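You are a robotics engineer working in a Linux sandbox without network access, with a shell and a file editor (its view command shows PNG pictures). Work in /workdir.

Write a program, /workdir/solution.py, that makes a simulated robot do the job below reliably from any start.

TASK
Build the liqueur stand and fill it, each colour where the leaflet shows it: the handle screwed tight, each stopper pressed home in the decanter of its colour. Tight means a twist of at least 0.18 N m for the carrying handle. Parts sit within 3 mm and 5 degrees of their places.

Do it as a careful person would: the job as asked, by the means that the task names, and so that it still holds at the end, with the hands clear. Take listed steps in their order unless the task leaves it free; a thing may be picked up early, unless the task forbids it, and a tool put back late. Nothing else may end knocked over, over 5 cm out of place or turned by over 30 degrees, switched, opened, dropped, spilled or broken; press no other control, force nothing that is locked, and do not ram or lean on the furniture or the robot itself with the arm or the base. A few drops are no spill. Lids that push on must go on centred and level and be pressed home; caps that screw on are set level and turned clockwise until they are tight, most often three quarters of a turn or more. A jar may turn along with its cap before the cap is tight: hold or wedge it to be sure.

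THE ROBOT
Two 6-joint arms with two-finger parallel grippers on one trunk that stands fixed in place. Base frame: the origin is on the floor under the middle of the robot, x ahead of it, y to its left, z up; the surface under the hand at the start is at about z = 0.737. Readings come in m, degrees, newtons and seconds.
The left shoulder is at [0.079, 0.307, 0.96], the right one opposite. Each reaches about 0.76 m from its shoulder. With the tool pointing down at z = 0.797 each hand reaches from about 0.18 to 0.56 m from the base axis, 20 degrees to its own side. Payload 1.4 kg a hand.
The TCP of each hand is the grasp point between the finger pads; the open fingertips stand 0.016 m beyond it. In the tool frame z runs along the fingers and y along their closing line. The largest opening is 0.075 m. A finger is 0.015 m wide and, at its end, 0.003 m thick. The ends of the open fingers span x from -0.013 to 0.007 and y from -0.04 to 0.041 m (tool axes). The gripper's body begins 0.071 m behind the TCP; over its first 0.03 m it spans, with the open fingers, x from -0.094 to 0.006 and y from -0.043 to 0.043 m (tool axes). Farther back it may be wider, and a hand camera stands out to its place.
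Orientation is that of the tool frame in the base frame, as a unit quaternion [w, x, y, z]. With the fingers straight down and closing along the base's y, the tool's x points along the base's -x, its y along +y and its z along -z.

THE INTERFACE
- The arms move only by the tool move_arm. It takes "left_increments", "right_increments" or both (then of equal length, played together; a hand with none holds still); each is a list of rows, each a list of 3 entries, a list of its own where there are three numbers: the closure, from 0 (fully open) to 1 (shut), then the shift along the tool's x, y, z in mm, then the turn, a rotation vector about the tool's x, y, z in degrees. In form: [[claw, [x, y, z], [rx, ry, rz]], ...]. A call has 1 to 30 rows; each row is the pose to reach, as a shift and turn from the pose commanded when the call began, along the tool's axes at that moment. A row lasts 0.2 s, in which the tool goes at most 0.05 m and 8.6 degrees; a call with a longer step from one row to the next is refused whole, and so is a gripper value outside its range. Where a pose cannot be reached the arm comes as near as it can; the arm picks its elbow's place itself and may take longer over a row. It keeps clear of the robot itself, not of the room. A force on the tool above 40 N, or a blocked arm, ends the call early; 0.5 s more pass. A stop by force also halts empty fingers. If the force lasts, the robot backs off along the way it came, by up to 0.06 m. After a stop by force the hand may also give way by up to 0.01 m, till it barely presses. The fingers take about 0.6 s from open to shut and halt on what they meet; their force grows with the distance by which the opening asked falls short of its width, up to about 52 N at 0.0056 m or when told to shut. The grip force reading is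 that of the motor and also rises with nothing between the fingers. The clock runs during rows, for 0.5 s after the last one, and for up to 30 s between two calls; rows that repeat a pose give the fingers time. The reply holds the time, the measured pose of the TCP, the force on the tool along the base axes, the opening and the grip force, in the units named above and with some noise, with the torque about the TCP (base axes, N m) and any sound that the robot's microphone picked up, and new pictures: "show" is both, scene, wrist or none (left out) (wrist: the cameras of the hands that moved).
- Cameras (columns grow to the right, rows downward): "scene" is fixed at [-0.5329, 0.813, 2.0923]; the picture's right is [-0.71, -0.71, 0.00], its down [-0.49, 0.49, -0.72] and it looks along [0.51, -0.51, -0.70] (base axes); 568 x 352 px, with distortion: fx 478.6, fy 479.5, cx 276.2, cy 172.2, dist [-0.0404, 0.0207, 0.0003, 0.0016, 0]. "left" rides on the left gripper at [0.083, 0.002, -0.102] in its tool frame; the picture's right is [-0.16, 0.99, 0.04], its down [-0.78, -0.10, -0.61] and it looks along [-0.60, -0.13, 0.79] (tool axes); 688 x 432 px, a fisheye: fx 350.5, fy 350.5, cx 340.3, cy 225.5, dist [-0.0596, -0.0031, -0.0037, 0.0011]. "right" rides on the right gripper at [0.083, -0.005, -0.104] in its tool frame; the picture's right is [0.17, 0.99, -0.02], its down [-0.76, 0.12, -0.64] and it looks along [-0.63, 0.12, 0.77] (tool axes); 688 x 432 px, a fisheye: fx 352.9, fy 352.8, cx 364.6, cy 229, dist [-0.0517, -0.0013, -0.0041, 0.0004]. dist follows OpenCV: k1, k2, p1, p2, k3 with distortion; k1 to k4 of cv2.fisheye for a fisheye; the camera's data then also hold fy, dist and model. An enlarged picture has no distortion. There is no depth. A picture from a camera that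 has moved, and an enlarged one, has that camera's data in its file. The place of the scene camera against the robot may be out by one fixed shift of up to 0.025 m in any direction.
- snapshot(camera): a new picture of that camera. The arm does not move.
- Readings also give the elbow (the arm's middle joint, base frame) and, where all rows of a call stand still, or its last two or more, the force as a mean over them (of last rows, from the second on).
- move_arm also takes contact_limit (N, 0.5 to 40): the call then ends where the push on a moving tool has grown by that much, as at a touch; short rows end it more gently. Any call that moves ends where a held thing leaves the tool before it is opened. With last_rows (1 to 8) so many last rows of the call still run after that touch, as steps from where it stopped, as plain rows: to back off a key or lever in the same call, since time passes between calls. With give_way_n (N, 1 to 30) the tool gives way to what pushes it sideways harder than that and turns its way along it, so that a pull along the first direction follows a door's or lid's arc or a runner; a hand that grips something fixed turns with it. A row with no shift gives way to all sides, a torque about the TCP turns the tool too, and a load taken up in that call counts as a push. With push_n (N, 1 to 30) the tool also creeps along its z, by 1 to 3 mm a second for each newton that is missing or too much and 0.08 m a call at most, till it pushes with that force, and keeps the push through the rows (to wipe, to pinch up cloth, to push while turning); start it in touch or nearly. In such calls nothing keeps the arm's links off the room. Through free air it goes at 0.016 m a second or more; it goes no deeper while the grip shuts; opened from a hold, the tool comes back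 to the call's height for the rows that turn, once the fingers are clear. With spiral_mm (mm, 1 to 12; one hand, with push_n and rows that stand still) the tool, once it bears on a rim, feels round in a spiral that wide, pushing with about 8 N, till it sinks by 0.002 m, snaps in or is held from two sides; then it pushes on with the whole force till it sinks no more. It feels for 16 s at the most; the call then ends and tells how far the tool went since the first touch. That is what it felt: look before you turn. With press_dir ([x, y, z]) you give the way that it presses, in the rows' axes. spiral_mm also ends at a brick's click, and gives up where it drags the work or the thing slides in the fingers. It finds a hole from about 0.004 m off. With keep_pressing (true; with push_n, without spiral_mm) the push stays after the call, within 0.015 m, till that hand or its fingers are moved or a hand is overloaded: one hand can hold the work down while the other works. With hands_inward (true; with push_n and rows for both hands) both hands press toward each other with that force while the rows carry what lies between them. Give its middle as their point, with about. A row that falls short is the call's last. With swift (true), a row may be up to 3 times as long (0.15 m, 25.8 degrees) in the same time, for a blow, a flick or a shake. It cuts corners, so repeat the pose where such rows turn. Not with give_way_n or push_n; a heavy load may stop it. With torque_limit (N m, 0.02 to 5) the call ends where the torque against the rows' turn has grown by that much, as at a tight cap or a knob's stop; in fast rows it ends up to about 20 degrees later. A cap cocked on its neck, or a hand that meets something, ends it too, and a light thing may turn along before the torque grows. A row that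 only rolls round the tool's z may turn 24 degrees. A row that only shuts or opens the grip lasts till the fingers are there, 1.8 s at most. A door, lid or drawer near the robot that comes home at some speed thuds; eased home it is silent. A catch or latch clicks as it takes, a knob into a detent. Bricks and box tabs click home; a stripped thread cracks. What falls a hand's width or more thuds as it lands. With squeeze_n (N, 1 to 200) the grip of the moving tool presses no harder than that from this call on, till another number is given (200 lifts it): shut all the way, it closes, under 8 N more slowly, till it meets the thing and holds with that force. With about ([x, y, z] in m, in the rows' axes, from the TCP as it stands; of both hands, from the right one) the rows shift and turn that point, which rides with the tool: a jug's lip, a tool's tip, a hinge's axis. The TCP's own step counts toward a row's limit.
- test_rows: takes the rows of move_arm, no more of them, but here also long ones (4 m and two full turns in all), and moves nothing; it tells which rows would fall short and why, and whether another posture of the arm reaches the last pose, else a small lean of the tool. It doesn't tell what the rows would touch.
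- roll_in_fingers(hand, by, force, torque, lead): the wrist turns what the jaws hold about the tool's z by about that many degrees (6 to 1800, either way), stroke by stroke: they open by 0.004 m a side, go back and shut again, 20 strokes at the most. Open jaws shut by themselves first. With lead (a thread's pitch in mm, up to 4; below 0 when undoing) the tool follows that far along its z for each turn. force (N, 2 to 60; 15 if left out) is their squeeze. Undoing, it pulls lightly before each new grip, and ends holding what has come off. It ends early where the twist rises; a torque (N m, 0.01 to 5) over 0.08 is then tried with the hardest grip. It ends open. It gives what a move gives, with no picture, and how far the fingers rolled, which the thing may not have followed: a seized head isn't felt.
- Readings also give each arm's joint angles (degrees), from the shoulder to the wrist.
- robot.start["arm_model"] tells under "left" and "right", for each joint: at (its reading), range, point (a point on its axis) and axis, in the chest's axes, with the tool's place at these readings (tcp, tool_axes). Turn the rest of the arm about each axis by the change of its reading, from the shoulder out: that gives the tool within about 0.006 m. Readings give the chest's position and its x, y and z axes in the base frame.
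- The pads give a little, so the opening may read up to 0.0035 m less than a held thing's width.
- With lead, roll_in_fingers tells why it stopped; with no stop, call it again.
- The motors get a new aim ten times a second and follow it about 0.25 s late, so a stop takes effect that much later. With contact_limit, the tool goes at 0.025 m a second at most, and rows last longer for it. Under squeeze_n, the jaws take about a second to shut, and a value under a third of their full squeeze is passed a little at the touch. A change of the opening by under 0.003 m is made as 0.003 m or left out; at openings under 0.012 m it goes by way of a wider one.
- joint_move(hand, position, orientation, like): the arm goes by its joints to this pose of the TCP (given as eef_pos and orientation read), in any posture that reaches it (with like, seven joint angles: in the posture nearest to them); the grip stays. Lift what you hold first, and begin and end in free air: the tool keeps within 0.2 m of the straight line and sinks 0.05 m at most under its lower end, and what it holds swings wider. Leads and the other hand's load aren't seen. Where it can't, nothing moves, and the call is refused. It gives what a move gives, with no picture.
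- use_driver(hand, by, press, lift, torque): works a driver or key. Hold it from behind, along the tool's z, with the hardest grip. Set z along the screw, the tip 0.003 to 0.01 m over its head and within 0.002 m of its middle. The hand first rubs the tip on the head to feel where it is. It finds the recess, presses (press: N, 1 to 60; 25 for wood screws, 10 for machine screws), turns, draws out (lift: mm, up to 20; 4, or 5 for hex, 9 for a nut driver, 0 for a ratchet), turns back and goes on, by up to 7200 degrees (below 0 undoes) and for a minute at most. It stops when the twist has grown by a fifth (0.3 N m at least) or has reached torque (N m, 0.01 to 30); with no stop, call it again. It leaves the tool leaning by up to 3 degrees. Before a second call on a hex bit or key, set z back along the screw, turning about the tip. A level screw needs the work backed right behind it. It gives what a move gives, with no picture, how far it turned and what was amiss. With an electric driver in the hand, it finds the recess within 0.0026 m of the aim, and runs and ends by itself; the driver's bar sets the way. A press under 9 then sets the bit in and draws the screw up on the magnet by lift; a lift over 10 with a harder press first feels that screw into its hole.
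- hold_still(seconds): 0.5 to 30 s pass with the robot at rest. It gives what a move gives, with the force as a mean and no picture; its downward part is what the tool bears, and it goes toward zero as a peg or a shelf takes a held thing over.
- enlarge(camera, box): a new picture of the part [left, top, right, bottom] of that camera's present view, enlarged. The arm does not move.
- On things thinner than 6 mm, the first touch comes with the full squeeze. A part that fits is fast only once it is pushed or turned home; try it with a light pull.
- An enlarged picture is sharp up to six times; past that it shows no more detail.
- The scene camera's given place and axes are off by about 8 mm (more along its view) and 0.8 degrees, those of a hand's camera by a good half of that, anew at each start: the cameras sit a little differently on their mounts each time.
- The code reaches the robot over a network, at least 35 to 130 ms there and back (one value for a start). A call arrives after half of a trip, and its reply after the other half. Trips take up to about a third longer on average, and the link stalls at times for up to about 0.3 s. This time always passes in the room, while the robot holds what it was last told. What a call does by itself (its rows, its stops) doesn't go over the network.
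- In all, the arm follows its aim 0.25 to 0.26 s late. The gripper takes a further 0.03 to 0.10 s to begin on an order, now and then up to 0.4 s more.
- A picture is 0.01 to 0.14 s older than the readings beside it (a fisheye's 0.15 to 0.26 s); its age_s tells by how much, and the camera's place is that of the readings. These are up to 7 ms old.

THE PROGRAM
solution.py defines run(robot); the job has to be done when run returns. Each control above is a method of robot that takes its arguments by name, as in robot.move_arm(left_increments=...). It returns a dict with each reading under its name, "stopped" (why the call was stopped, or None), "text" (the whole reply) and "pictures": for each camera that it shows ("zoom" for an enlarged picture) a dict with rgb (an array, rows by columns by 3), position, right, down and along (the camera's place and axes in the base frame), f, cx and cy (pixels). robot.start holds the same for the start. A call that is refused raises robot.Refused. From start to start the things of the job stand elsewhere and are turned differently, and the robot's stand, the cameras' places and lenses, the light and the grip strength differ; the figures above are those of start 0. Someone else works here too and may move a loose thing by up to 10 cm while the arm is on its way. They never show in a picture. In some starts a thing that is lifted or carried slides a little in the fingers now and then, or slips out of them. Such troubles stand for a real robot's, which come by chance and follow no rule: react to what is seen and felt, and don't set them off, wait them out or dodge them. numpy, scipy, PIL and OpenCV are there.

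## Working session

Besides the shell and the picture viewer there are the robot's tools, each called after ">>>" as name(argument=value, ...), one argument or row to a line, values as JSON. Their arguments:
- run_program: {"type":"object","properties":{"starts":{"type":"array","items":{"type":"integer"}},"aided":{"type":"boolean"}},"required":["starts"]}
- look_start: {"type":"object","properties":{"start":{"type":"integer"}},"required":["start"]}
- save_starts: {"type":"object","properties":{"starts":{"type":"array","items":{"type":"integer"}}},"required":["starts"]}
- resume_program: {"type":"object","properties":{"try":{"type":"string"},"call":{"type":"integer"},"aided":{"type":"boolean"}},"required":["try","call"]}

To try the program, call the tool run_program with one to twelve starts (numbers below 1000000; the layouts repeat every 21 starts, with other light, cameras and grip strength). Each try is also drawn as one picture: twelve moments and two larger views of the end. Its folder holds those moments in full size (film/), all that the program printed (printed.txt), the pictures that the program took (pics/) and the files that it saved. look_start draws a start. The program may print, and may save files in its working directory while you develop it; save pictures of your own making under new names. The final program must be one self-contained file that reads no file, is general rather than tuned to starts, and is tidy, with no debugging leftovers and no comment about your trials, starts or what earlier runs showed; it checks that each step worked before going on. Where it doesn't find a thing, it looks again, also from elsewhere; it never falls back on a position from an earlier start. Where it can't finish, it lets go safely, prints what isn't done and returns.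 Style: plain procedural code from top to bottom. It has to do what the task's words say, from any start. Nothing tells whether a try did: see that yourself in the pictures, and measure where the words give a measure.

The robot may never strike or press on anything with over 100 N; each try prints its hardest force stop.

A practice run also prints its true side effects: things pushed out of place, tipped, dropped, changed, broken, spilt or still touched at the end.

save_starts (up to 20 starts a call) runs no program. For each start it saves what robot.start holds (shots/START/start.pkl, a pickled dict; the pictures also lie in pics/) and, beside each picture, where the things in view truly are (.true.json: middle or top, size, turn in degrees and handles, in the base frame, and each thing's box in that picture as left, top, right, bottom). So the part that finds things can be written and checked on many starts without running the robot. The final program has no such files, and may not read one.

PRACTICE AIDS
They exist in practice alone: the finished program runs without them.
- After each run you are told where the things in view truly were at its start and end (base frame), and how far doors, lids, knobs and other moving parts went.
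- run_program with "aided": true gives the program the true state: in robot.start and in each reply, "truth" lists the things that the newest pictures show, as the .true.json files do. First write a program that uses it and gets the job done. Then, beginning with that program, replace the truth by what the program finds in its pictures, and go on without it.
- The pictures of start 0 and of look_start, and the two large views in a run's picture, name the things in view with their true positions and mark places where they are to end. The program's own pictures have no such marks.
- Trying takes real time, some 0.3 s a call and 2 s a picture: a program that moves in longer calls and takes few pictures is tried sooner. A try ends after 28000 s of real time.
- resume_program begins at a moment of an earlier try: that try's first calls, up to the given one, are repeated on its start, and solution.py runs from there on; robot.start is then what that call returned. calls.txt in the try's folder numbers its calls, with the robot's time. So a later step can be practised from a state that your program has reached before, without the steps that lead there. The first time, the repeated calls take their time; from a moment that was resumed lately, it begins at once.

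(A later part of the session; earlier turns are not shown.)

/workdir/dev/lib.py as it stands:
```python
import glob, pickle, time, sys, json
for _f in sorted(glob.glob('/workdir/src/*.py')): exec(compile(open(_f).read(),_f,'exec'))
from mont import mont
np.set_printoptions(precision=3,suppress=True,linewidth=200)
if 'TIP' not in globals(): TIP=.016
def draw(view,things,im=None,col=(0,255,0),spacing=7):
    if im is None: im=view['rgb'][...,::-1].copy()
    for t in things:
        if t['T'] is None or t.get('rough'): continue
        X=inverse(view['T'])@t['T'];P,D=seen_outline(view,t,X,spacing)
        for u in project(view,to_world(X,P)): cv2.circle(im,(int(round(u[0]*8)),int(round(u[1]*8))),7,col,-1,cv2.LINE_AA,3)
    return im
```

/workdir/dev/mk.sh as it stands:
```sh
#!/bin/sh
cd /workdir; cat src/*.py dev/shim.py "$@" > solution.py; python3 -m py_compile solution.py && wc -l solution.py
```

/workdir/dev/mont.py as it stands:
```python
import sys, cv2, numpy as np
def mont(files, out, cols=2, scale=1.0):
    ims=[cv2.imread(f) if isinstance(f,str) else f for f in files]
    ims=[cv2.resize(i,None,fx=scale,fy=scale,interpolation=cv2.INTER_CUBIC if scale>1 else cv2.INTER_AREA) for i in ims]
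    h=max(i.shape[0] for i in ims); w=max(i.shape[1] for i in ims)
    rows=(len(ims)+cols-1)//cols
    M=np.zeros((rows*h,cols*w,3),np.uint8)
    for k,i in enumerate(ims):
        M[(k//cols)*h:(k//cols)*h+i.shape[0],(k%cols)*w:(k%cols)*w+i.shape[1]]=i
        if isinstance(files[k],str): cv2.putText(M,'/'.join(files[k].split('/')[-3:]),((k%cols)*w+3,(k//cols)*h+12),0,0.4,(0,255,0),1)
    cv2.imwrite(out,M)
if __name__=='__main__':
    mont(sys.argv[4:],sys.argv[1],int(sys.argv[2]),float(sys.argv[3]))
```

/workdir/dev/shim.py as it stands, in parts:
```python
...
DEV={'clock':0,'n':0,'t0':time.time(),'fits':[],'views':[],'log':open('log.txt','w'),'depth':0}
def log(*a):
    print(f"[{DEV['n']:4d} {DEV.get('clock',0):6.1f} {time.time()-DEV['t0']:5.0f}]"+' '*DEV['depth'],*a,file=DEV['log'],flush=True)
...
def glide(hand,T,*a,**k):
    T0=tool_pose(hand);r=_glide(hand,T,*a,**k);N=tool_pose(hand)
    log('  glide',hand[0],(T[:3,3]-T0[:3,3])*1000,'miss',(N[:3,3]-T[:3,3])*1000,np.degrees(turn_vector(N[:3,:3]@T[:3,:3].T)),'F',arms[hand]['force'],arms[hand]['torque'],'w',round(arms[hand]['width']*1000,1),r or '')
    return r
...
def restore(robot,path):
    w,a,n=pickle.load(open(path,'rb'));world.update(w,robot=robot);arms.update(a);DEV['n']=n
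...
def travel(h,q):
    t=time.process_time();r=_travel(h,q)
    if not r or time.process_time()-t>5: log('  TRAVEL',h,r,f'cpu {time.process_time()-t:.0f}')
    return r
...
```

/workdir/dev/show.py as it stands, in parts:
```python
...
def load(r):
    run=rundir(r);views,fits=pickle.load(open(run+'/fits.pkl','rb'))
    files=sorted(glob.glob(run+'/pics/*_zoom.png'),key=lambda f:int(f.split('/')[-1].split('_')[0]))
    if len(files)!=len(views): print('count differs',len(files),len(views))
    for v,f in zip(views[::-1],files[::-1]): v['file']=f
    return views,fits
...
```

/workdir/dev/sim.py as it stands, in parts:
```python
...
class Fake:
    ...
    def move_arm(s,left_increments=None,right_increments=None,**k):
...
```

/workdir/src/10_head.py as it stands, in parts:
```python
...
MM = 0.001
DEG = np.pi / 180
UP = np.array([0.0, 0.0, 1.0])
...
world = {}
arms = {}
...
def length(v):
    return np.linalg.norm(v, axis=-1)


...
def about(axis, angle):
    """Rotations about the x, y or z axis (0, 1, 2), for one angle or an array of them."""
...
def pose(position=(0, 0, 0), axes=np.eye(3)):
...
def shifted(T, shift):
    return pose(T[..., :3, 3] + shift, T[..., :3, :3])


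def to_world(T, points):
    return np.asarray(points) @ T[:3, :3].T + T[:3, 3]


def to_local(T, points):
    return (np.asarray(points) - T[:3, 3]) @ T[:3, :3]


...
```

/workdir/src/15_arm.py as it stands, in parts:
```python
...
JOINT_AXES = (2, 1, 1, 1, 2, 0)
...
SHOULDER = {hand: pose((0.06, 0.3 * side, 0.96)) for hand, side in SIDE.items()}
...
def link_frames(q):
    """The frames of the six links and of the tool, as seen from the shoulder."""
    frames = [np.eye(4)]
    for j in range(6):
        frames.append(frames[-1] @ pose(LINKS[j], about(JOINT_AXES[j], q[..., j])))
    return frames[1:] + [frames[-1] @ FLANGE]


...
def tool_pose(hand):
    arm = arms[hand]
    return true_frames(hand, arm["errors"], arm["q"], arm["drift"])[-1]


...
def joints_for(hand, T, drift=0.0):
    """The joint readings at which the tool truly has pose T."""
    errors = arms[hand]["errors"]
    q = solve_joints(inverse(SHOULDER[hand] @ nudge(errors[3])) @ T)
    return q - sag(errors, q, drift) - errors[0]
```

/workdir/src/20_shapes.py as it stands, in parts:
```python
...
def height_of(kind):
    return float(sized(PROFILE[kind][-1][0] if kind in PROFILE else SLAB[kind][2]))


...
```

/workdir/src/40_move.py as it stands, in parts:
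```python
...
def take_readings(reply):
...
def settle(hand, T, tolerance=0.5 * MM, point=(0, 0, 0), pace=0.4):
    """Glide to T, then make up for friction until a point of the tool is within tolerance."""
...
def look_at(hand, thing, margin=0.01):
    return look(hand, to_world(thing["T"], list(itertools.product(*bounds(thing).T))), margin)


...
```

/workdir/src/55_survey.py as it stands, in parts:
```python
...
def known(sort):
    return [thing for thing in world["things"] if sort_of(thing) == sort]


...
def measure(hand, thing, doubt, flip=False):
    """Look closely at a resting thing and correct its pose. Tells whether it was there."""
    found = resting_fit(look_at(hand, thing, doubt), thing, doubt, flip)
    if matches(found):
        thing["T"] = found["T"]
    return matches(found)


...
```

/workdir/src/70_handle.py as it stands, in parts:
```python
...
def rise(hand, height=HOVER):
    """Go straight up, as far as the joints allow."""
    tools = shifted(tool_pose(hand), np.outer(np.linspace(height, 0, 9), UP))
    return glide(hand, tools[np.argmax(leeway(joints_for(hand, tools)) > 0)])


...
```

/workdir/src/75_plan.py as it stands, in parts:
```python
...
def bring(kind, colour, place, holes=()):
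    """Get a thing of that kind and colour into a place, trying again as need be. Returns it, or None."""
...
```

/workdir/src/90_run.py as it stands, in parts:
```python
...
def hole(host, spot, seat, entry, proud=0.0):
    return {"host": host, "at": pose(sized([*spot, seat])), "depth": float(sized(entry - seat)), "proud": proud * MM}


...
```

```bash
cd /workdir/dev && cat > x8.py <<'E'
_play=play
K=[]
def play(h,*a,**k):
    r=_play(h,*a,**k);A=arms[h]
    if not r: K.append((h,A['aim'],A['q'],A['force'],A['torque'],DEV.get('tag',0)))
    return r
def tip_pose(h,p,tilt,side=0):
    x,y,_=to_local(SHOULDER[h],p)
    R=about(2,np.arctan2(y,x))@about(0,side*DEG)@about(1,np.pi-tilt*DEG)
    return pose(p,R)@pose((-.003 if tilt>15 else 0,0,-.014))
def tr(S): return [(t['name'][-7:],t['foot_top_z'],t['centre'],t['tilt']) for t in DEV.get('truth',[]) if length(np.array(t['centre'][:2])-S['T'][:2,3])<.03]
def main(robot):
    restore(robot,'/workdir/runs/016_start13/ck_722.pkl');take_readings(robot.start)
    d=[t for t in known('decanter') if t['colour']=='pink'][0]
    S=bring('stopper','pink',hole(d,(0,0),103,118,10));h='left';qv=arms[h]['aim']
    look_at(h,S,.01);log('BEFORE',tr(S))
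    arms[h]['opening']=0.0
    T=tip_pose(h,to_world(S['T'],UP*height_of('stopper')),8)
    for f in (10,30):
      if travel(h,joints_for(h,shifted(T,UP*.02))):
        measure(h,S,.002);T=tip_pose(h,to_world(S['T'],UP*height_of('stopper')),8)
        settle(h,shifted(T,UP*.002));look_at(h,S,.01)
        r=robot.move_arm(left_increments=[[1,[0,0,0],[0,0,0]]]*15,push_n=f);take_readings(r);log('PUSHED',(tool_pose(h)[:3,3]-T[:3,3])*1000,arms[h]['force'],arms[h]['torque'])
        look_at(h,S,.01);log(tr(S))
        r=robot.hold_still(seconds=1);take_readings(r);log('HELD',(tool_pose(h)[:3,3]-T[:3,3])*1000,arms[h]['force'])
        arms[h]['aim']=arms[h]['q'];rise(h);travel(h,qv);look_at(h,S,.01);log('AFTER',tr(S))
    for i,(p,tilt,side) in enumerate([((.42,.48),10,0),((.66,.5),40,0),((.45,.5),10,30)]):
        T=tip_pose(h,np.array([*p,world['table']]),tilt,side)
        if travel(h,joints_for(h,shifted(T,UP*.02))):
            DEV['tag']=i+1
            for z in range(0,40,3):
                if glide(h,shifted(T,-UP*z*MM),.1) or length(arms[h]['force'])>24: break
            DEV['tag']=0;rise(h)
    pickle.dump(K,open('K.pkl','wb'))
E
./mk.sh dev/x8.py
```

```text
1998 solution.py
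```

>>> resume_program(
  try="016_start13",
  call=722,
  aided=true,
)

```text
start 13: the program ran to its end; ended at 1168 s after 131 calls; force stops 0; side effects: none; picture: runs/018_start13/film.png
truly, at the start (base frame, m): liqueur stand base middle [0.459, -0.052, 0.779], turned -87.0 degrees; brass pillar middle [0.378, 0.288, 0.769], turned -135.0 degrees; brass pillar middle [0.337, -0.077, 0.769], turned -4.0 degrees; brass pillar middle [0.395, 0.157, 0.769], turned 170.0 degrees; brass pillar middle [0.307, -0.031, 0.769], turned -115.0 degrees; gallery plate middle [0.524, 0.226, 0.767], turned 85.0 degrees; opaline glass middle [0.505, -0.221, 0.773], turned -74.0 degrees; opaline glass middle [0.34, -0.32, 0.773], turned -25.0 degrees; opaline glass middle [0.613, -0.139, 0.773], turned -25.0 degrees; opaline glass middle [0.636, -0.229, 0.773], turned 162.0 degrees; opaline glass middle [0.382, -0.495, 0.773], turned 99.0 degrees; opaline glass middle [0.349, -0.24, 0.773], turned 75.0 degrees; opaline decanter middle [0.681, -0.35, 0.807], turned -149.0 degrees; opaline decanter middle [0.624, 0.003, 0.807], turned -97.0 degrees; carrying handle middle [0.433, -0.356, 0.76], turned 138.0 degrees; stopper middle [0.381, 0.317, 0.755], turned -33.0 degrees
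truly, at the end (base frame, m): liqueur stand base middle [0.459, -0.052, 0.779], turned -87.0 degrees; brass pillar middle [0.391, -0.166, 0.781], turned -66.0 degrees; brass pillar middle [0.527, 0.063, 0.781], turned -27.0 degrees; brass pillar middle [0.538, -0.159, 0.781], turned -134.0 degrees; gallery plate middle [0.459, -0.052, 0.799], turned 93.0 degrees; opaline glass middle [0.523, -0.111, 0.798], turned -67.0 degrees; opaline glass middle [0.521, -0.049, 0.798], turned -49.0 degrees; opaline glass middle [0.518, 0.014, 0.798], turned -20.0 degrees; opaline glass middle [0.396, 0.007, 0.798], turned 164.0 degrees; opaline glass middle [0.399, -0.055, 0.798], turned 177.0 degrees; opaline glass middle [0.402, -0.118, 0.798], turned 4.0 degrees; opaline decanter middle [0.455, 0.008, 0.831], turned -164.0 degrees; opaline decanter middle [0.463, -0.112, 0.831], turned -70.0 degrees; carrying handle middle [0.459, -0.052, 0.866], turned -70.0 degrees; stopper middle [0.455, 0.008, 0.9], turned 49.0 degrees; stopper middle [0.271, 0.376, 0.755], turned 131.0 degrees
```

```bash
cd /workdir/dev && sed -n '/BEFORE/,$p' ../runs/018_start13/log.txt | grep -v " fit " | cut -c1-230 | awk 'NR<30 || NR%2==0' ; python3 show.py a 4 0.5 '018_13:n>=758'
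```

```text
[ 765 1043.8    71] BEFORE [('ecanter', [0.768, 0.895], [0.457, 0.008, 0.831], 0), ('stopper', [0.88, 0.921], [0.457, 0.008, 0.901], 0)]
[ 770 1053.0    79]   glide l [ -7.83   3.45 -13.78] miss [-2.54  0.77 -1.72] [-1.16 -1.46 -0.24] F [ 2.7 -2.   3.1] [-0.32 -0.43  0.01] w 0.0 
[ 771 1054.2    82]   glide l [ 2.54 -0.77  1.72] miss [-4.86  2.47 -1.92] [-0.79 -0.98  0.11] F [-5.4  5.   2.5] [-0.42 -0.51  0.  ] w 0.0 
[ 772 1055.4    85]   glide l [ 4.86 -2.47  1.92] miss [-10.68   7.4   -2.24] [0.06 0.11 0.13] F [-8.8  4.8  1.9] [-0.27 -0.43  0.01] w 0.0 
[ 773 1056.5    88]   glide l [10.68 -7.4   2.24] miss [-1.53  1.28 -3.  ] [-1.08 -1.43  0.05] F [-2.4  1.5  6. ] [-0.37 -0.5  -0.02] w 0.0 
[ 774 1057.7    91]   glide l [ 1.53 -1.28  3.  ] miss [-8.62  6.22 -3.34] [-0.12 -0.07  0.15] F [-6.2  2.8  5.8] [-0.31 -0.46  0.03] w 0.0 
[ 776 1061.3   100] REPLY {'push_n': 10} left joints allow a turn about the tool's z of: [120.0, -120.0] / heard: snap
[ 776 1061.3   100] PUSHED [-9.64  6.91 -2.63] [ 0.5 -2.7 16. ] [ 0.09  0.04 -0.01]
[ 777 1061.3   102] [('ecanter', [0.766, 0.9], [0.454, 0.01, 0.833], 5), ('stopper', [0.879, 0.923], [0.449, 0.014, 0.901], 5)]
[ 778 1062.9   105] HELD [-9.9   7.01 -2.7 ] [-1.4 -0.6 15.1]
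[ 779 1064.1   108]   glide l [0. 0. 0.] miss [ 0.56 -0.44 -0.07] [-0.17 -0.18 -0.02] F [-6.3  3.4 12. ] [-0.25 -0.32  0.01] w 0.0 
[ 783 1071.2   115] AFTER [('ecanter', [0.768, 0.895], [0.457, 0.007, 0.831], 0), ('stopper', [0.879, 0.92], [0.457, 0.007, 0.9], 0)]
[ 788 1080.3   125]   glide l [ 46.67 -13.1   35.06] miss [ -3.6    0.2  -23.31] [-4.22  4.65  9.38] F [-3.9  3.5 -3.5] [-0.39 -0.53 -0.01] w 0.0 
[ 789 1081.8   129]   glide l [ 3.6  -0.2  23.31] miss [ -1.49   1.18 -10.56] [-2.33  0.64  3.16] F [-5.7  4.9 -3.8] [-0.57 -0.73  0.01] w 0.0 
[ 790 1082.8   131]   glide l [ 1.49 -1.18 10.56] miss [-0.09  0.13 -9.63] [-2.38  0.05  2.76] F [-5.5  3.7 -3.5] [-0.65 -0.78  0.04] w 0.0 
[ 791 1084.2   134]   glide l [ 0.09 -0.13  9.63] miss [-8.54  4.28 -7.66] [-0.38  0.47  1.19] F [ 2.9 -1.9 -1.5] [-0.54 -0.65  0.  ] w 0.0 
[ 792 1084.9   135]   glide l [ 8.54 -4.28  7.66] miss [-8.54  4.29 -7.76] [-0.38  0.47  1.19] F [ 3.1 -2.4 -1.5] [-0.55 -0.67  0.  ] w 0.0 
[ 794 1088.6   144] REPLY {'push_n': 30} left joints allow a turn about the tool's z of: [120.0, -120.0]
[ 794 1088.6   144] PUSHED [-28.2   19.76 -36.37] [-3.   1.8 28.3] [-0.24 -0.38  0.02]
[ 795 1088.6   145] [('ecanter', [0.768, 0.895], [0.455, 0.008, 0.831], 0), ('stopper', [0.879, 0.92], [0.455, 0.008, 0.899], 0)]
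[ 796 1090.2   148] HELD [-28.3   19.85 -36.47] [-3.9  2.  27.2]
[ 797 1091.5   151]   glide l [ 0.  0. 30.] miss [  8.14  -6.05 -19.4 ] [-0.53 -0.7  -0.15] F [-0.2  0.7  1.8] [-0.07  0.    0.03] w 0.0 
[ 801 1098.5   158] AFTER [('ecanter', [0.768, 0.895], [0.455, 0.008, 0.831], 0), ('stopper', [0.879, 0.92], [0.455, 0.008, 0.9], 0)]
[ 804 1105.7   164]   glide l [-15.48  12.01   3.32] miss [ 14.93  -6.23 -22.  ] [-0.33 -1.08 -0.06] F [-2.  -1.5  0.7] [0.   0.01 0.04] w 0.0 
[ 805 1106.8   165]   glide l [-14.93   6.23  19.  ] miss [ 15.04  -6.05 -23.01] [-0.32 -1.08 -0.06] F [-0.6 -0.3  2.1] [ 0.    0.02 -0.01] w 0.0 
[ 806 1108.0   165]   glide l [-15.04   6.05  20.01] miss [ 15.23  -6.03 -23.03] [-0.33 -1.08 -0.06] F [0.  1.1 1.8] [ 0.    0.01 -0.01] w 0.0 
[ 807 1109.2   166]   glide l [-15.23   6.03  20.03] miss [ 15.92  -5.67 -22.35] [-0.34 -1.11 -0.08] F [-2.3 -1.8  1.1] [-0.03  0.03 -0.02] w 0.0 
[ 808 1110.3   167]   glide l [-15.92   5.67  19.35] miss [ 14.66  -5.73 -22.12] [-0.37 -1.01 -0.08] F [-2.9 -1.5  0.2] [-0.01  0.01  0.01] w 0.0 
[ 809 1111.5   168]   glide l [-14.66   5.73  19.12] miss [ 14.82  -5.89 -21.86] [-0.32 -1.11 -0.11] F [-2.3 -1.9  0.8] [ 0.01 -0.01 -0.01] w 0.0 
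[ 810 1112.7   168]   glide l [-14.82   5.89  18.86] miss [ 14.91  -5.79 -22.05] [-0.36 -1.   -0.13] F [-2.9  0.   1.8] [-0.05  0.04  0.02] w 0.0 
[ 812 1115.0   170]   glide l [-15.28   5.62  18.99] miss [ 14.72  -6.08 -22.8 ] [-0.31 -1.1  -0.11] F [-0.5  0.5  1. ] [0.   0.02 0.  ] w 0.0 
[ 814 1117.3   171]   glide l [-15.07   5.9   19.48] miss [ 14.79  -5.67 -22.19] [-0.33 -0.99 -0.18] F [-3.  -2.4  2.4] [-0.01  0.05  0.01] w 0.0 
[ 816 1119.6   173]   glide l [-14.88   5.65  19.43] miss [ 14.93  -5.26 -21.98] [-0.22 -1.18 -0.08] F [-0.9 -0.4  2.3] [-0.01  0.06  0.05] w 0.0 
[ 818 1122.2   174]   glide l [ 0.  0. 40.] miss [ 12.85  -3.02 -23.33] [ 0.06 -0.73 -0.09] F [ 3.4  0.8 -1.7] [0.   0.02 0.  ] w 0.0 
[ 822 1129.0   179]   glide l [-14.93   5.83  14.96] miss [ 14.34  -6.74 -18.64] [-0.41 -1.13 -0.2 ] F [1.5 1.  1.3] [-0.03  0.04 -0.01] w 0.0 
[ 824 1131.3   180]   glide l [-14.84   7.05  14.75] miss [ 16.64  -7.01 -17.41] [-0.37 -1.27 -0.21] F [-7.1 -1.8  1. ] [ 0.02 -0.04 -0.03] w 0.0 
[ 826 1133.6   182]   glide l [-15.27   8.06  14.32] miss [ 15.75  -7.96 -17.17] [-0.38 -1.16 -0.21] F [-7.  -1.8  2.1] [-0.02  0.01 -0.03] w 0.0 
[ 828 1135.9   183]   glide l [-14.81   8.07  14.92] miss [ 14.75  -7.75 -17.67] [-0.31 -1.14 -0.2 ] F [0.3 1.1 1.1] [-0.03  0.03  0.  ] w 0.0 
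[ 830 1138.3   185]   glide l [-14.99   7.54  13.97] miss [ 15.98  -7.22 -16.74] [-0.22 -1.33 -0.18] F [-3.1 -1.2  1.1] [-0.03  0.   -0.06] w 0.0 
[ 832 1140.6   186]   glide l [-15.13   7.43  13.11] miss [ 15.23  -7.45 -17.48] [-0.3  -1.12 -0.17] F [-5.2 -1.6  1.3] [0.01 0.   0.02] w 0.0 
[ 834 1142.9   188]   glide l [-14.11   7.69  14.58] miss [ 15.23  -6.03 -17.93] [-0.26 -1.23 -0.07] F [4.8 0.7 1.2] [-0.12  0.2   0.01] w 0.0 
[ 839 1151.4   193]   glide l [-14.61   5.73   2.07] miss [ 14.03  -6.15 -20.55] [-0.37 -0.84 -0.33] F [-1.4 -1.4  2.1] [-0.02  0.07 -0.01] w 0.0 
[ 841 1153.7   195]   glide l [-14.19   6.08  17.8 ] miss [ 14.06  -6.28 -20.29] [-0.35 -0.94 -0.33] F [-0.3 -0.3  0.8] [-0.06  0.03  0.  ] w 0.0 
[ 843 1156.0   196]   glide l [-13.76   6.31  19.27] miss [ 14.26  -6.29 -20.4 ] [-0.35 -0.94 -0.33] F [0.1 0.  1.6] [-0.03  0.05 -0.01] w 0.0 
[ 845 1158.4   198]   glide l [-13.9    6.39  18.08] miss [ 14.85  -6.2  -20.82] [-0.35 -0.94 -0.33] F [0.8 0.2 1.8] [-0.04  0.03  0.01] w 0.0 
[ 847 1160.7   199]   glide l [-14.15   6.32  18.13] miss [ 14.71  -6.15 -21.19] [-0.33 -1.06 -0.38] F [-0.3 -0.7  1.5] [-0.02 -0.01  0.01] w 0.0 
[ 849 1163.0   200]   glide l [-14.71   6.09  18.37] miss [ 14.77  -6.03 -20.18] [-0.35 -0.96 -0.39] F [-0.2 -0.9  5.5] [-0.36 -0.09  0.01] w 0.0 
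[ 851 1165.3   202]   glide l [-14.54   5.67  14.97] miss [ 14.43  -5.54 -15.45] [-0.35 -0.52 -0.77] F [ 2.1 -0.9 11.6] [-0.96 -0.03  0.04] w 0.0 
[ 853 1168.0   204]   glide l [ 0.  0. 40.] miss [ 13.56  -4.4  -23.73] [-0.18 -0.98  0.12] F [-0.1  0.3 -2.3] [ 0.01  0.02 -0.01] w 0.0 
count differs 24 23
10
```

View /workdir/v/a.png

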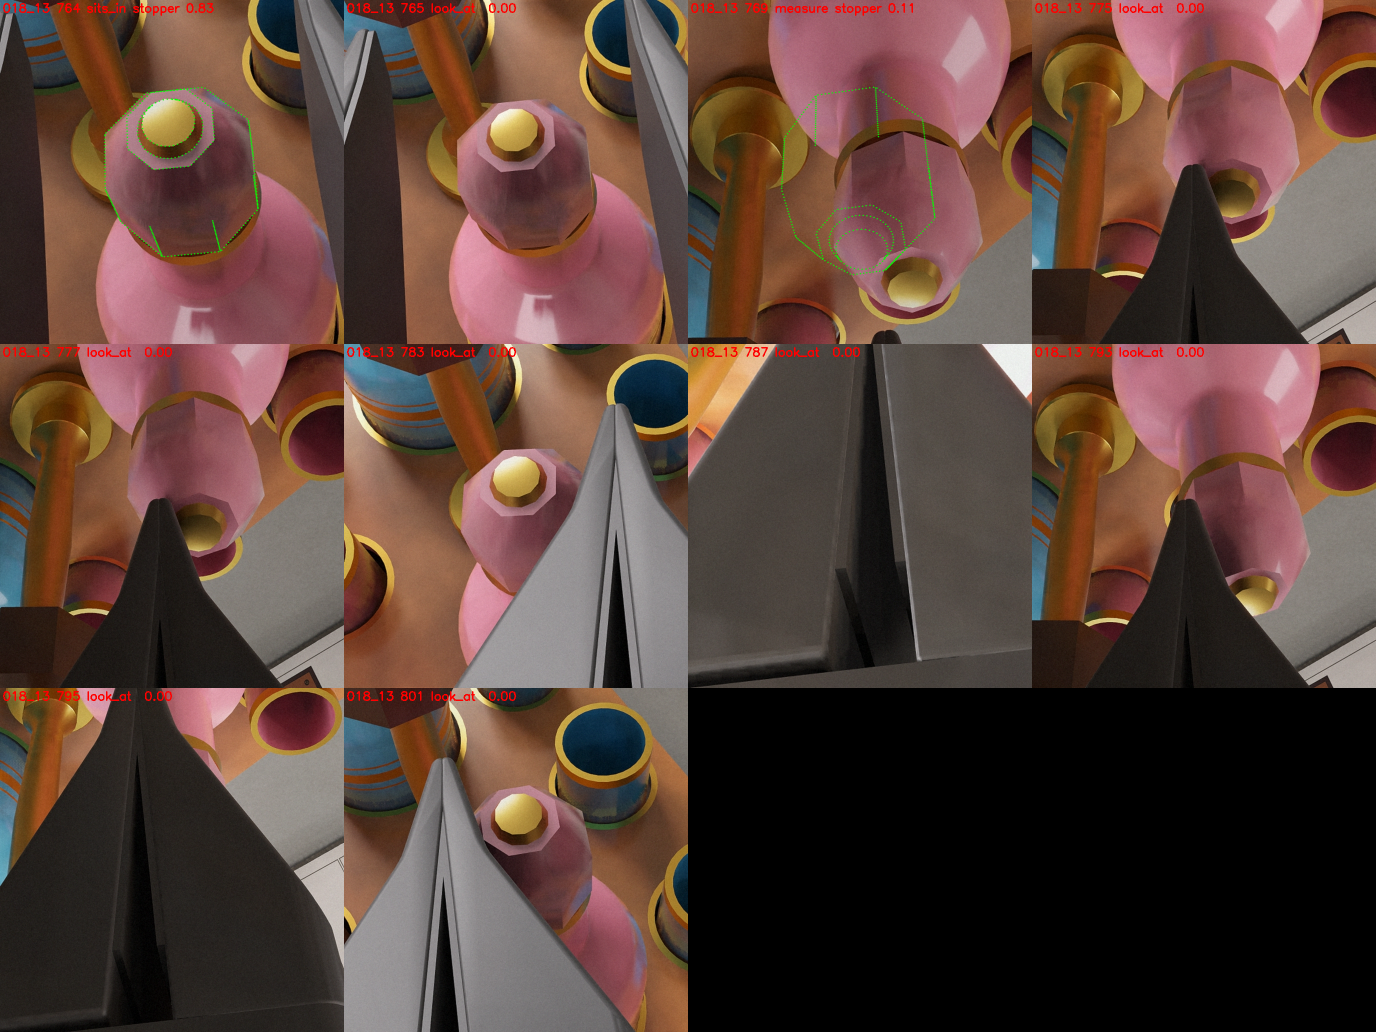

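```bash
cd /workdir/dev && python3 - <<'E'
s=open('x8.py').read()
i=s.index("    d=[t for t in known('decanter')");j=s.index("    for i,(p,tilt,side)")
s=s[:i]+"    h='left';arms[h]['opening']=0.0\n"+s[j:]
s=s.replace("range(0,40,3)","range(0,60,4)").replace("((.45,.5),10,30)]","((.45,.5),10,30),((.40,.5),35,0)]").replace("    pickle.dump","    log(list(DEV['r']),DEV['r']['text'])\n    pickle.dump")
open('x8.py','w').write(s)
E
./mk.sh dev/x8.py
```

```text
1987 solution.py
```

>>> resume_program(
  try="016_start13",
  call=722,
)

```text
start 13: the program ran to its end; ended at 1104 s after 73 calls; force stops 0; side effects: the hand isn't clear of liqueur pink decanter; picture: runs/019_start13/film.png
truly, at the start (base frame, m): liqueur stand base middle [0.459, -0.052, 0.779], turned -87.0 degrees; brass pillar middle [0.378, 0.288, 0.769], turned -135.0 degrees; brass pillar middle [0.337, -0.077, 0.769], turned -4.0 degrees; brass pillar middle [0.395, 0.157, 0.769], turned 170.0 degrees; brass pillar middle [0.307, -0.031, 0.769], turned -115.0 degrees; gallery plate middle [0.524, 0.226, 0.767], turned 85.0 degrees; opaline glass middle [0.505, -0.221, 0.773], turned -74.0 degrees; opaline glass middle [0.34, -0.32, 0.773], turned -25.0 degrees; opaline glass middle [0.613, -0.139, 0.773], turned -25.0 degrees; opaline glass middle [0.636, -0.229, 0.773], turned 162.0 degrees; opaline glass middle [0.382, -0.495, 0.773], turned 99.0 degrees; opaline glass middle [0.349, -0.24, 0.773], turned 75.0 degrees; opaline decanter middle [0.681, -0.35, 0.807], turned -149.0 degrees; opaline decanter middle [0.624, 0.003, 0.807], turned -97.0 degrees; carrying handle middle [0.433, -0.356, 0.76], turned 138.0 degrees; stopper middle [0.381, 0.317,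 0.755], turned -33.0 degrees
truly, at the end (base frame, m): liqueur stand base middle [0.459, -0.052, 0.779], turned -87.0 degrees; brass pillar middle [0.38, 0.056, 0.781], turned -18.0 degrees; brass pillar middle [0.391, -0.166, 0.781], turned -66.0 degrees; brass pillar middle [0.527, 0.063, 0.781], turned -27.0 degrees; brass pillar middle [0.538, -0.159, 0.781], turned -134.0 degrees; gallery plate middle [0.459, -0.052, 0.799], turned 93.0 degrees; opaline glass middle [0.523, -0.111, 0.798], turned -67.0 degrees; opaline glass middle [0.521, -0.049, 0.798], turned -49.0 degrees; opaline glass middle [0.518, 0.014, 0.798], turned -20.0 degrees; opaline glass middle [0.396, 0.007, 0.798], turned 164.0 degrees; opaline glass middle [0.399, -0.055, 0.798], turned 177.0 degrees; opaline glass middle [0.402, -0.118, 0.798], turned 4.0 degrees; opaline decanter middle [0.457, 0.008, 0.831], turned -168.0 degrees; opaline decanter middle [0.463, -0.112, 0.831], turned -70.0 degrees; carrying handle middle [0.459, -0.052, 0.866], turned -70.0 degrees; stopper middle [0.381, 0.317, 0.755], turned -33.0 degrees
```

```bash
cd /workdir/dev && cat > k1.py <<'E'
from lib import *
np.set_printoptions(precision=1)
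K=pickle.load(open('/workdir/runs/019_start13/K.pkl','rb'))
D=[];Tq=[]
for h,aim,q,F,M,tag in K:
    if not tag: continue
    fr=link_frames(q);p=fr[-1][:3,3]
    tau=np.array([fr[j][:3,JOINT_AXES[j]]@(M+np.cross(p-fr[j][:3,3],F)) for j in range(6)])
    D.append(q-aim);Tq.append(tau);print(tag,np.degrees(q-aim),tau,F,(p-link_frames(aim)[-1][:3,3])*1000)
D=np.array(D);Tq=np.array(Tq)
for j in range(6):
    k,b=np.polyfit(Tq[:,j],D[:,j],1);print(j,round(1/k,1),round(np.degrees(k),3),'deg/Nm',np.degrees(np.std(D[:,j]-k*Tq[:,j]-b)).round(2))
E
python3 k1.py; tail -22 ../runs/019_start13/log.txt | grep "'text'" | cut -c1-700
```

```text
1 [-0.1  0.1 -0.2 -0.1 -0.3 -0.3] [ 0.2 -0.7 -0.5 -0.2  0.1  0. ] [0.4 0.7 1.4] [ 1.9 -1.2 -0.4]
1 [-0.3 -0.   0.1 -0.3 -0.3 -0.4] [-0.1 -0.4 -0.2  0.  -0.   0.1] [0.  0.  1.1] [ 2.2 -2.2  0.1]
1 [-0.1  0.2 -0.  -0.3 -0.3 -0.4] [-0.2 -0.4 -0.4 -0.2 -0.1  0. ] [ 0.8 -0.1  0.6] [ 1.7 -1.5 -1. ]
1 [-0.2  0.1 -0.1 -0.1 -0.3 -0.3] [-0.1  0.   0.9  0.7 -0.1 -0.1] [-2.5 -1.7  1.6] [ 1.6 -1.7 -0.5]
1 [-0.1  0.2 -0.1 -0.2 -0.3 -0.4] [-0.  -0.4 -0.1  0.1 -0.   0. ] [-0.4 -0.2  1.2] [ 1.9 -1.4 -0.8]
1 [-0.2  0.3 -0.2 -0.1 -0.2 -0.3] [ 0.2 -0.1  0.6  0.5  0.1  0. ] [-2.2 -0.4  1.5] [ 2.1 -2.  -1.1]
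1 [-0.1  0.4 -0.4 -0.  -0.3 -0.3] [0.3 0.4 1.3 0.9 0.1 0. ] [-3.5 -0.9  0.9] [ 2.  -0.7 -1.1]
1 [-0.2  0.1 -0.2 -0.1 -0.3 -0.3] [-0.  -0.7 -0.1  0.2 -0.   0. ] [-0.8 -0.4  2.2] [ 2.2 -1.4 -0.3]
1 [-0.3  0.2 -0.2 -0.2 -0.2 -0.4] [ 0.3 -0.5  0.5  0.6  0.1  0.1] [-2.5 -0.4  2.6] [ 2.4 -2.3 -0.6]
1 [-0.2  0.1 -0.1 -0.1 -0.3 -0.4] [ 0.1 -0.7 -0.3 -0.   0.   0. ] [-0.1  0.3  1.7] [ 2.2 -2.1 -0.3]
1 [-0.2  0.3 -0.3 -0.1 -0.3 -0.4] [0.2 0.1 0.7 0.5 0.  0. ] [-2.2 -0.5  1.1] [ 2.5 -1.8 -0.8]
1 [-0.3  0.3 -0.2 -0.3 -0.3 -0.4] [ 0.2 -0.4  0.1  0.2  0.1  0.1] [-1.   0.2  1.6] [ 2.4 -2.2 -1.4]
1 [-0.2  0.4 -0.4 -0.1 -0.3 -0.3] [-0.2 -0.2  0.4  0.4 -0.1 -0. ] [-1.4 -1.1  1.6] [ 2.4 -1.8 -1.5]
1 [-0.1  0.4 -0.5 -0.  -0.3 -0.4] [-0.2 -0.7 -0.3  0.  -0.1 -0. ] [ 0.  -0.4  2. ] [ 3.1 -0.9 -0.8]
1 [-0.2  0.2 -0.1 -0.3 -0.3 -0.3] [ 0.2 -0.3  0.   0.1  0.1  0. ] [-0.7  0.3  1.2] [ 1.9 -1.7 -1. ]
2 [-0.   0.6 -1.1  0.4 -0.1 -0.3] [ 0.2  0.1  1.   0.9  0.1 -0. ] [-5.5 -1.5  1.5] [ 2.  -0.  -0.3]
2 [ 0.   0.5 -1.1  0.4 -0.2 -0.2] [-0.7 -1.  -0.4  0.  -0.2 -0.1] [-0.9 -1.5  2. ] [1.9 0.4 0. ]
2 [-0.   0.4 -1.   0.4 -0.1 -0.3] [-0.2  1.1  1.8  1.4 -0.  -0. ] [-6.6 -2.4  0.4] [ 2.4 -0.   1. ]
2 [ 0.   0.1 -0.4  0.2 -0.2 -0.3] [ 0.1 -1.4 -1.2 -0.6  0.  -0. ] [2.3 0.9 1.7] [ 1.  -0.5  0.5]
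2 [-0.1  0.1 -0.3  0.2 -0.1 -0.3] [-0.1  0.3  1.2  1.1 -0.   0. ] [-5.9 -1.9  1.6] [ 1.  -1.5  0.6]
2 [-0.1  0.5 -1.   0.5 -0.1 -0.3] [ 0.3 -0.8  0.1  0.3  0.1 -0. ] [-3.  -0.5  2.3] [ 2.  -0.8 -0.3]
2 [-0.   0.  -0.3  0.  -0.2 -0.3] [ 0.3 -0.4 -0.3 -0.2  0.1  0. ] [0.5 0.7 0.4] [ 1.4 -0.8  1.2]
2 [-0.   0.1 -0.5  0.3 -0.1 -0.4] [ 0.   0.3  1.2  1.   0.  -0. ] [-5.7 -1.8  1.6] [ 1.3 -0.5  1.3]
2 [-0.   0.2 -0.5  0.1 -0.2 -0.4] [ 0.3 -0.8 -0.5 -0.2  0.1  0. ] [0.1 0.5 1.2] [ 1.6 -0.7  0.5]
2 [ 0.   0.2 -0.2 -0.  -0.2 -0.3] [-0.7  0.1  1.1  1.  -0.2 -0.1] [-5.3 -2.9  2.1] [ 0.6 -0.6 -0.8]
2 [-0.   0.2 -0.2 -0.2 -0.2 -0.4] [0.2 0.2 0.9 0.7 0.  0. ] [-4.1 -1.   1.3] [ 1.1 -0.7 -0.5]
2 [-0.   0.3 -0.8  0.3 -0.  -0.3] [0.2 0.3 1.3 1.  0.1 0. ] [-6.2 -1.7  1.9] [ 2.  -0.2  0.8]
2 [ 0.1  0.1 -0.2 -0.  -0.3 -0.2] [-0.5  0.4  1.3  1.1 -0.1 -0. ] [-5.9 -2.7  1.8] [ 0.6  0.  -0.1]
2 [-0.   0.2 -0.3 -0.1  0.  -0.4] [-0.2  0.5  1.9  1.5 -0.1 -0. ] [-9.1 -3.2  2.8] [ 1.3 -0.2 -0. ]
2 [-0.   0.2 -0.1 -0.4 -0.1 -0.3] [ 0.2  0.1  0.1  0.1  0.  -0. ] [-0.1  0.3 -0.1] [ 1.6 -0.5 -0.3]
3 [-0.2  0.2  0.  -0.5 -0.2 -0.2] [ 0.3 -0.   0.5  0.5  0.1  0.1] [-1.9 -0.1  1.1] [ 1.7 -1.3 -1.9]
3 [-0.1  0.5 -0.7  0.1 -0.2 -0.3] [0.4 0.  0.1 0.1 0.1 0.1] [-0.6  0.7  0.2] [ 2.7 -0.7 -1.7]
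3 [-0.2  0.2 -0.1 -0.2 -0.1 -0.2] [ 0.1 -0.1 -0.4 -0.3 -0.   0. ] [ 1.2  0.8 -0.3] [ 1.6 -1.7 -1.2]
3 [-0.1  0.3 -0.4 -0.  -0.1 -0.3] [0.6 0.5 1.5 1.1 0.2 0.1] [-4.6 -0.6  1.2] [ 2.  -1.3 -1.1]
3 [-0.2  0.2 -0.4  0.1 -0.1 -0.3] [-0.2 -0.5 -0.3 -0.  -0.   0. ] [ 0.2 -0.2  1.1] [ 2.1 -1.5 -0.3]
3 [-0.1  0.4 -0.7  0.2 -0.2 -0.4] [-0.2 -0.3 -0.   0.1 -0.1  0. ] [-0.1 -0.6  0.9] [ 2.7 -0.8 -0.9]
3 [-0.1  0.3 -0.5 -0.1 -0.2 -0.3] [ 0.1 -0.7 -0.4 -0.1  0.1  0. ] [0.4 0.4 1.4] [ 2.6 -0.8 -0.9]
3 [-0.   0.1 -0.  -0.4 -0.2 -0.2] [-0.   0.   0.8  0.7  0.1  0. ] [-2.7 -1.3  1.6] [ 1.5 -0.5 -1.2]
3 [-0.1  0.   0.1 -0.3 -0.2 -0.3] [ 0.1 -0.   0.4  0.4  0.   0. ] [-1.5 -0.5  1. ] [ 1.  -1.5 -0.8]
3 [-0.1  0.3 -0.2 -0.3 -0.2 -0.2] [-0.  -0.6 -0.2  0.1  0.1  0. ] [-0.2 -0.2  1.7] [ 1.7 -1.2 -1.8]
3 [-0.2  0.3 -0.3 -0.1 -0.2 -0.3] [ 0.2 -0.1  0.3  0.3  0.1  0.1] [-1.4 -0.1  1.1] [ 2.1 -1.3 -1.3]
3 [-0.1  0.2 -0.3 -0.  -0.2 -0.3] [-0.5 -0.1 -0.1 -0.  -0.2 -0. ] [ 0.5 -1.   0.1] [ 2.  -1.3 -0.8]
3 [-0.1  0.4 -0.6  0.1 -0.2 -0.3] [0.5 0.3 1.3 1.  0.1 0.1] [-4.7 -1.   2. ] [ 2.5 -1.1 -1.2]
3 [-0.2  0.1 -0.8  0.8 -0.2 -0. ] [ 0.4 -2.1 -0.1  0.8  0.3  0.1] [-3.4 -0.5  6.9] [ 2.1 -1.3  1.8]
3 [-0.2 -0.5 -0.3  0.8  0.   0.1] [ 0.1 -4.5 -1.4  0.7  0.2  0.2] [-2.  -0.9 12.1] [ 1.9 -1.2  5. ]
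4 [-0.1  0.6 -0.3 -0.3  0.1 -0.5] [-0.3 -0.6 -0.3 -0.1 -0.1 -0.1] [ 0.3 -0.7  1.6] [ 1.9  0.  -1.8]
4 [-0.   0.5 -0.2 -0.3 -0.1 -0.4] [-0.4 -0.9 -0.6 -0.3 -0.1 -0. ] [ 0.5 -0.9  2.3] [ 1.4  0.  -1.7]
4 [-0.2  0.5 -0.2 -0.4 -0.  -0.4] [-0.2 -0.3 -0.5 -0.2 -0.1 -0. ] [1.1 0.2 0.4] [ 1.6 -0.9 -2. ]
4 [-0.3  0.6 -0.2 -0.8  0.3 -0.6] [ 0.1 -0.7 -0.4 -0.2  0.   0. ] [-0.1  0.3  1.8] [ 2.7 -0.5 -1.6]
4 [-0.1  0.6  0.1 -1.   0.  -0.4] [-0.3 -0.6 -0.6 -0.2 -0.1 -0. ] [ 0.9 -0.2  1.3] [ 1.7 -0.5 -2.2]
4 [-0.2  0.6  0.1 -1.1  0.1 -0.4] [-0.1 -0.3  0.2  0.1 -0.   0. ] [-0.8 -0.7  1.4] [ 1.4 -0.6 -2.3]
4 [-0.3  0.4 -0.  -0.6  0.1 -0.4] [-0.1 -0.7 -0.5 -0.3 -0.1 -0. ] [0.4 0.  1.6] [ 2.2 -1.2 -0.9]
4 [-0.3  0.5 -0.  -0.8  0.2 -0.4] [ 0.1 -0.5  0.1  0.   0.1  0.1] [-1.2 -0.2  2. ] [ 2.1 -1.1 -1.7]
4 [-0.4  0.8  0.  -1.1  0.2 -0.4] [-0.1 -0.9 -0.2 -0.1 -0.  -0. ] [-0.9 -0.8  3.3] [ 1.6 -1.6 -3.5]
4 [-0.2  0.6 -0.3 -0.5  0.1 -0.4] [-0.3 -0.   1.   0.5 -0.1 -0. ] [-2.5 -2.4  2.1] [ 2.3 -0.3 -1.8]
4 [-0.1  0.6 -0.3 -0.4  0.1 -0.3] [ 0.1 -0.3  0.3  0.2  0.1  0. ] [-1.5 -0.7  1.7] [ 1.7 -0.1 -2.1]
4 [-0.2  0.4 -0.1 -0.6  0.2 -0.3] [-0.2 -0.6 -0.1 -0.  -0.1 -0.1] [-0.5 -1.   2.3] [ 1.4 -0.4 -1.4]
4 [-0.1  0.6 -0.1 -0.6  0.1 -0.2] [-0.1 -0.5  0.1  0.   0.  -0. ] [-0.9 -0.9  2. ] [ 1.1 -0.3 -2.4]
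4 [-0.1  0.6 -0.  -0.9 -0.1 -0.2] [ 0.2 -0.3  0.5  0.2  0.1  0. ] [-1.9 -0.6  2.1] [ 1.1 -0.7 -2.5]
4 [-0.1  0.6 -0.1 -0.6  0.  -0.1] [-0.2 -0.3  0.6  0.3 -0.1 -0. ] [-1.9 -1.7  2.5] [ 0.9 -0.3 -2.3]
0 -740.1 -0.077 deg/Nm 0.09
1 671.5 0.085 deg/Nm 0.22
2 -682.8 -0.084 deg/Nm 0.28
3 156.5 0.366 deg/Nm 0.37
4 -340.7 -0.168 deg/Nm 0.15
5 60.7 0.944 deg/Nm 0.09
[ 795 1104.0    72] ['stopped', 'text', 'clock', 'left_eef_pos', 'left_orientation', 'left_wrist_force', 'left_torque', 'left_gripper_width', 'left_gripper_force', 'left_joint angles', 'left_elbow', 'right_eef_pos', 'right_orientation', 'right_wrist_force', 'right_torque', 'right_gripper_width', 'right_gripper_force', 'right_joint angles', 'right_elbow', "left joints allow a turn about the tool's z of", 'chest position', 'chest axes', 'pictures'] clock: 1104.0
```

```bash
cd /workdir/dev && sed -i "s/h='left'/h='right'/; s/\[((.42,.48),10,0).*\]):/[((.42,-.4),10,0),((.68,-.38),45,0),((.45,-.42),10,30),((.45,-.4),35,0)]):/" x8.py && sed -i 's/019_/020_/; s/;print(tag,/\n    if F[2]>5 and len(D)%2: print(tag,/' k1.py && ./mk.sh dev/x8.py
```

```text
1987 solution.py
```

>>> resume_program(
  try="016_start13",
  call=722,
)

```text
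start 13: the program ran to its end; ended at 1044 s after 29 calls; force stops 0; side effects: none; picture: runs/020_start13/film.png
truly, at the start (base frame, m): liqueur stand base middle [0.459, -0.052, 0.779], turned -87.0 degrees; brass pillar middle [0.378, 0.288, 0.769], turned -135.0 degrees; brass pillar middle [0.337, -0.077, 0.769], turned -4.0 degrees; brass pillar middle [0.395, 0.157, 0.769], turned 170.0 degrees; brass pillar middle [0.307, -0.031, 0.769], turned -115.0 degrees; gallery plate middle [0.524, 0.226, 0.767], turned 85.0 degrees; opaline glass middle [0.505, -0.221, 0.773], turned -74.0 degrees; opaline glass middle [0.34, -0.32, 0.773], turned -25.0 degrees; opaline glass middle [0.613, -0.139, 0.773], turned -25.0 degrees; opaline glass middle [0.636, -0.229, 0.773], turned 162.0 degrees; opaline glass middle [0.382, -0.495, 0.773], turned 99.0 degrees; opaline glass middle [0.349, -0.24, 0.773], turned 75.0 degrees; opaline decanter middle [0.681, -0.35, 0.807], turned -149.0 degrees; opaline decanter middle [0.624, 0.003, 0.807], turned -97.0 degrees; carrying handle middle [0.433, -0.356, 0.76], turned 138.0 degrees; stopper middle [0.381, 0.317, 0.755], turned -33.0 degrees
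truly, at the end (base frame, m): liqueur stand base middle [0.459, -0.052, 0.779], turned -87.0 degrees; brass pillar middle [0.391, -0.166, 0.781], turned -66.0 degrees; brass pillar middle [0.527, 0.063, 0.781], turned -27.0 degrees; brass pillar middle [0.538, -0.159, 0.781], turned -134.0 degrees; gallery plate middle [0.459, -0.052, 0.799], turned 93.0 degrees; opaline glass middle [0.523, -0.111, 0.798], turned -67.0 degrees; opaline glass middle [0.521, -0.049, 0.798], turned -49.0 degrees; opaline glass middle [0.518, 0.014, 0.798], turned -20.0 degrees; opaline decanter middle [0.457, 0.008, 0.831], turned -168.0 degrees; opaline decanter middle [0.463, -0.112, 0.831], turned -70.0 degrees; carrying handle middle [0.459, -0.052, 0.866], turned -70.0 degrees; stopper middle [0.381, 0.317, 0.755], turned -33.0 degrees; stopper middle [0.271, 0.376, 0.755], turned 131.0 degrees; peg holder middle [0.323, 0.216, 0.755], turned -87.0 degrees
```

```bash
cd /workdir/dev && python3 k1.py
```

```text
1 [ 0.1 -1.4 -0.2  0.7  0.2  0.4] [ 0.3 -5.  -1.4  1.   0.2  0.1] [-3.9  1.9 16.4] [4.4 0.2 9.8]
2 [-0.  -0.7 -0.8  0.7  0.1  0.3] [-1.1 -3.3 -0.   0.7 -0.2 -0.1] [-10.3  -0.5   8.7] [ 5.1 -0.4 11.6]
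2 [-0.  -1.2 -1.6  2.4  0.1  0.3] [-0.2 -8.4 -1.9  0.5 -0.   0. ] [-16.3   2.   19.5] [ 5.2 -0.6 17. ]
3 [ 0.1 -0.7 -0.2  0.   1.2  0.6] [-0.4 -2.3 -0.9  0.3  0.4  0.1] [-1.4 -0.6  6.4] [5.1 2.1 7.3]
3 [-0.2 -1.2 -0.4  1.   2.3  0.7] [-2.7 -6.3 -2.4  0.8  0.5  0.1] [-5.4 -5.3 17.5] [ 4.9  2.8 13.1]
3 [-0.6 -1.7 -0.7  2.3  3.5  0.7] [-4.2 -9.4 -4.7  0.4  0.7  0.2] [-3.8 -9.7 24. ] [ 4.6  2.6 19.8]
4 [ 0.  -0.7 -0.5  0.5  0.3  0.5] [-0.4 -5.4  0.2  0.6 -0.1 -0. ] [-12.4   2.1  20.5] [4.8 0.3 6.2]
0 427.1 0.134 deg/Nm 0.09
1 411.4 0.139 deg/Nm 0.18
2 1129.9 0.051 deg/Nm 0.43
3 83.5 0.686 deg/Nm 0.85
4 19.0 3.022 deg/Nm 0.42
5 44.4 1.292 deg/Nm 0.11
```

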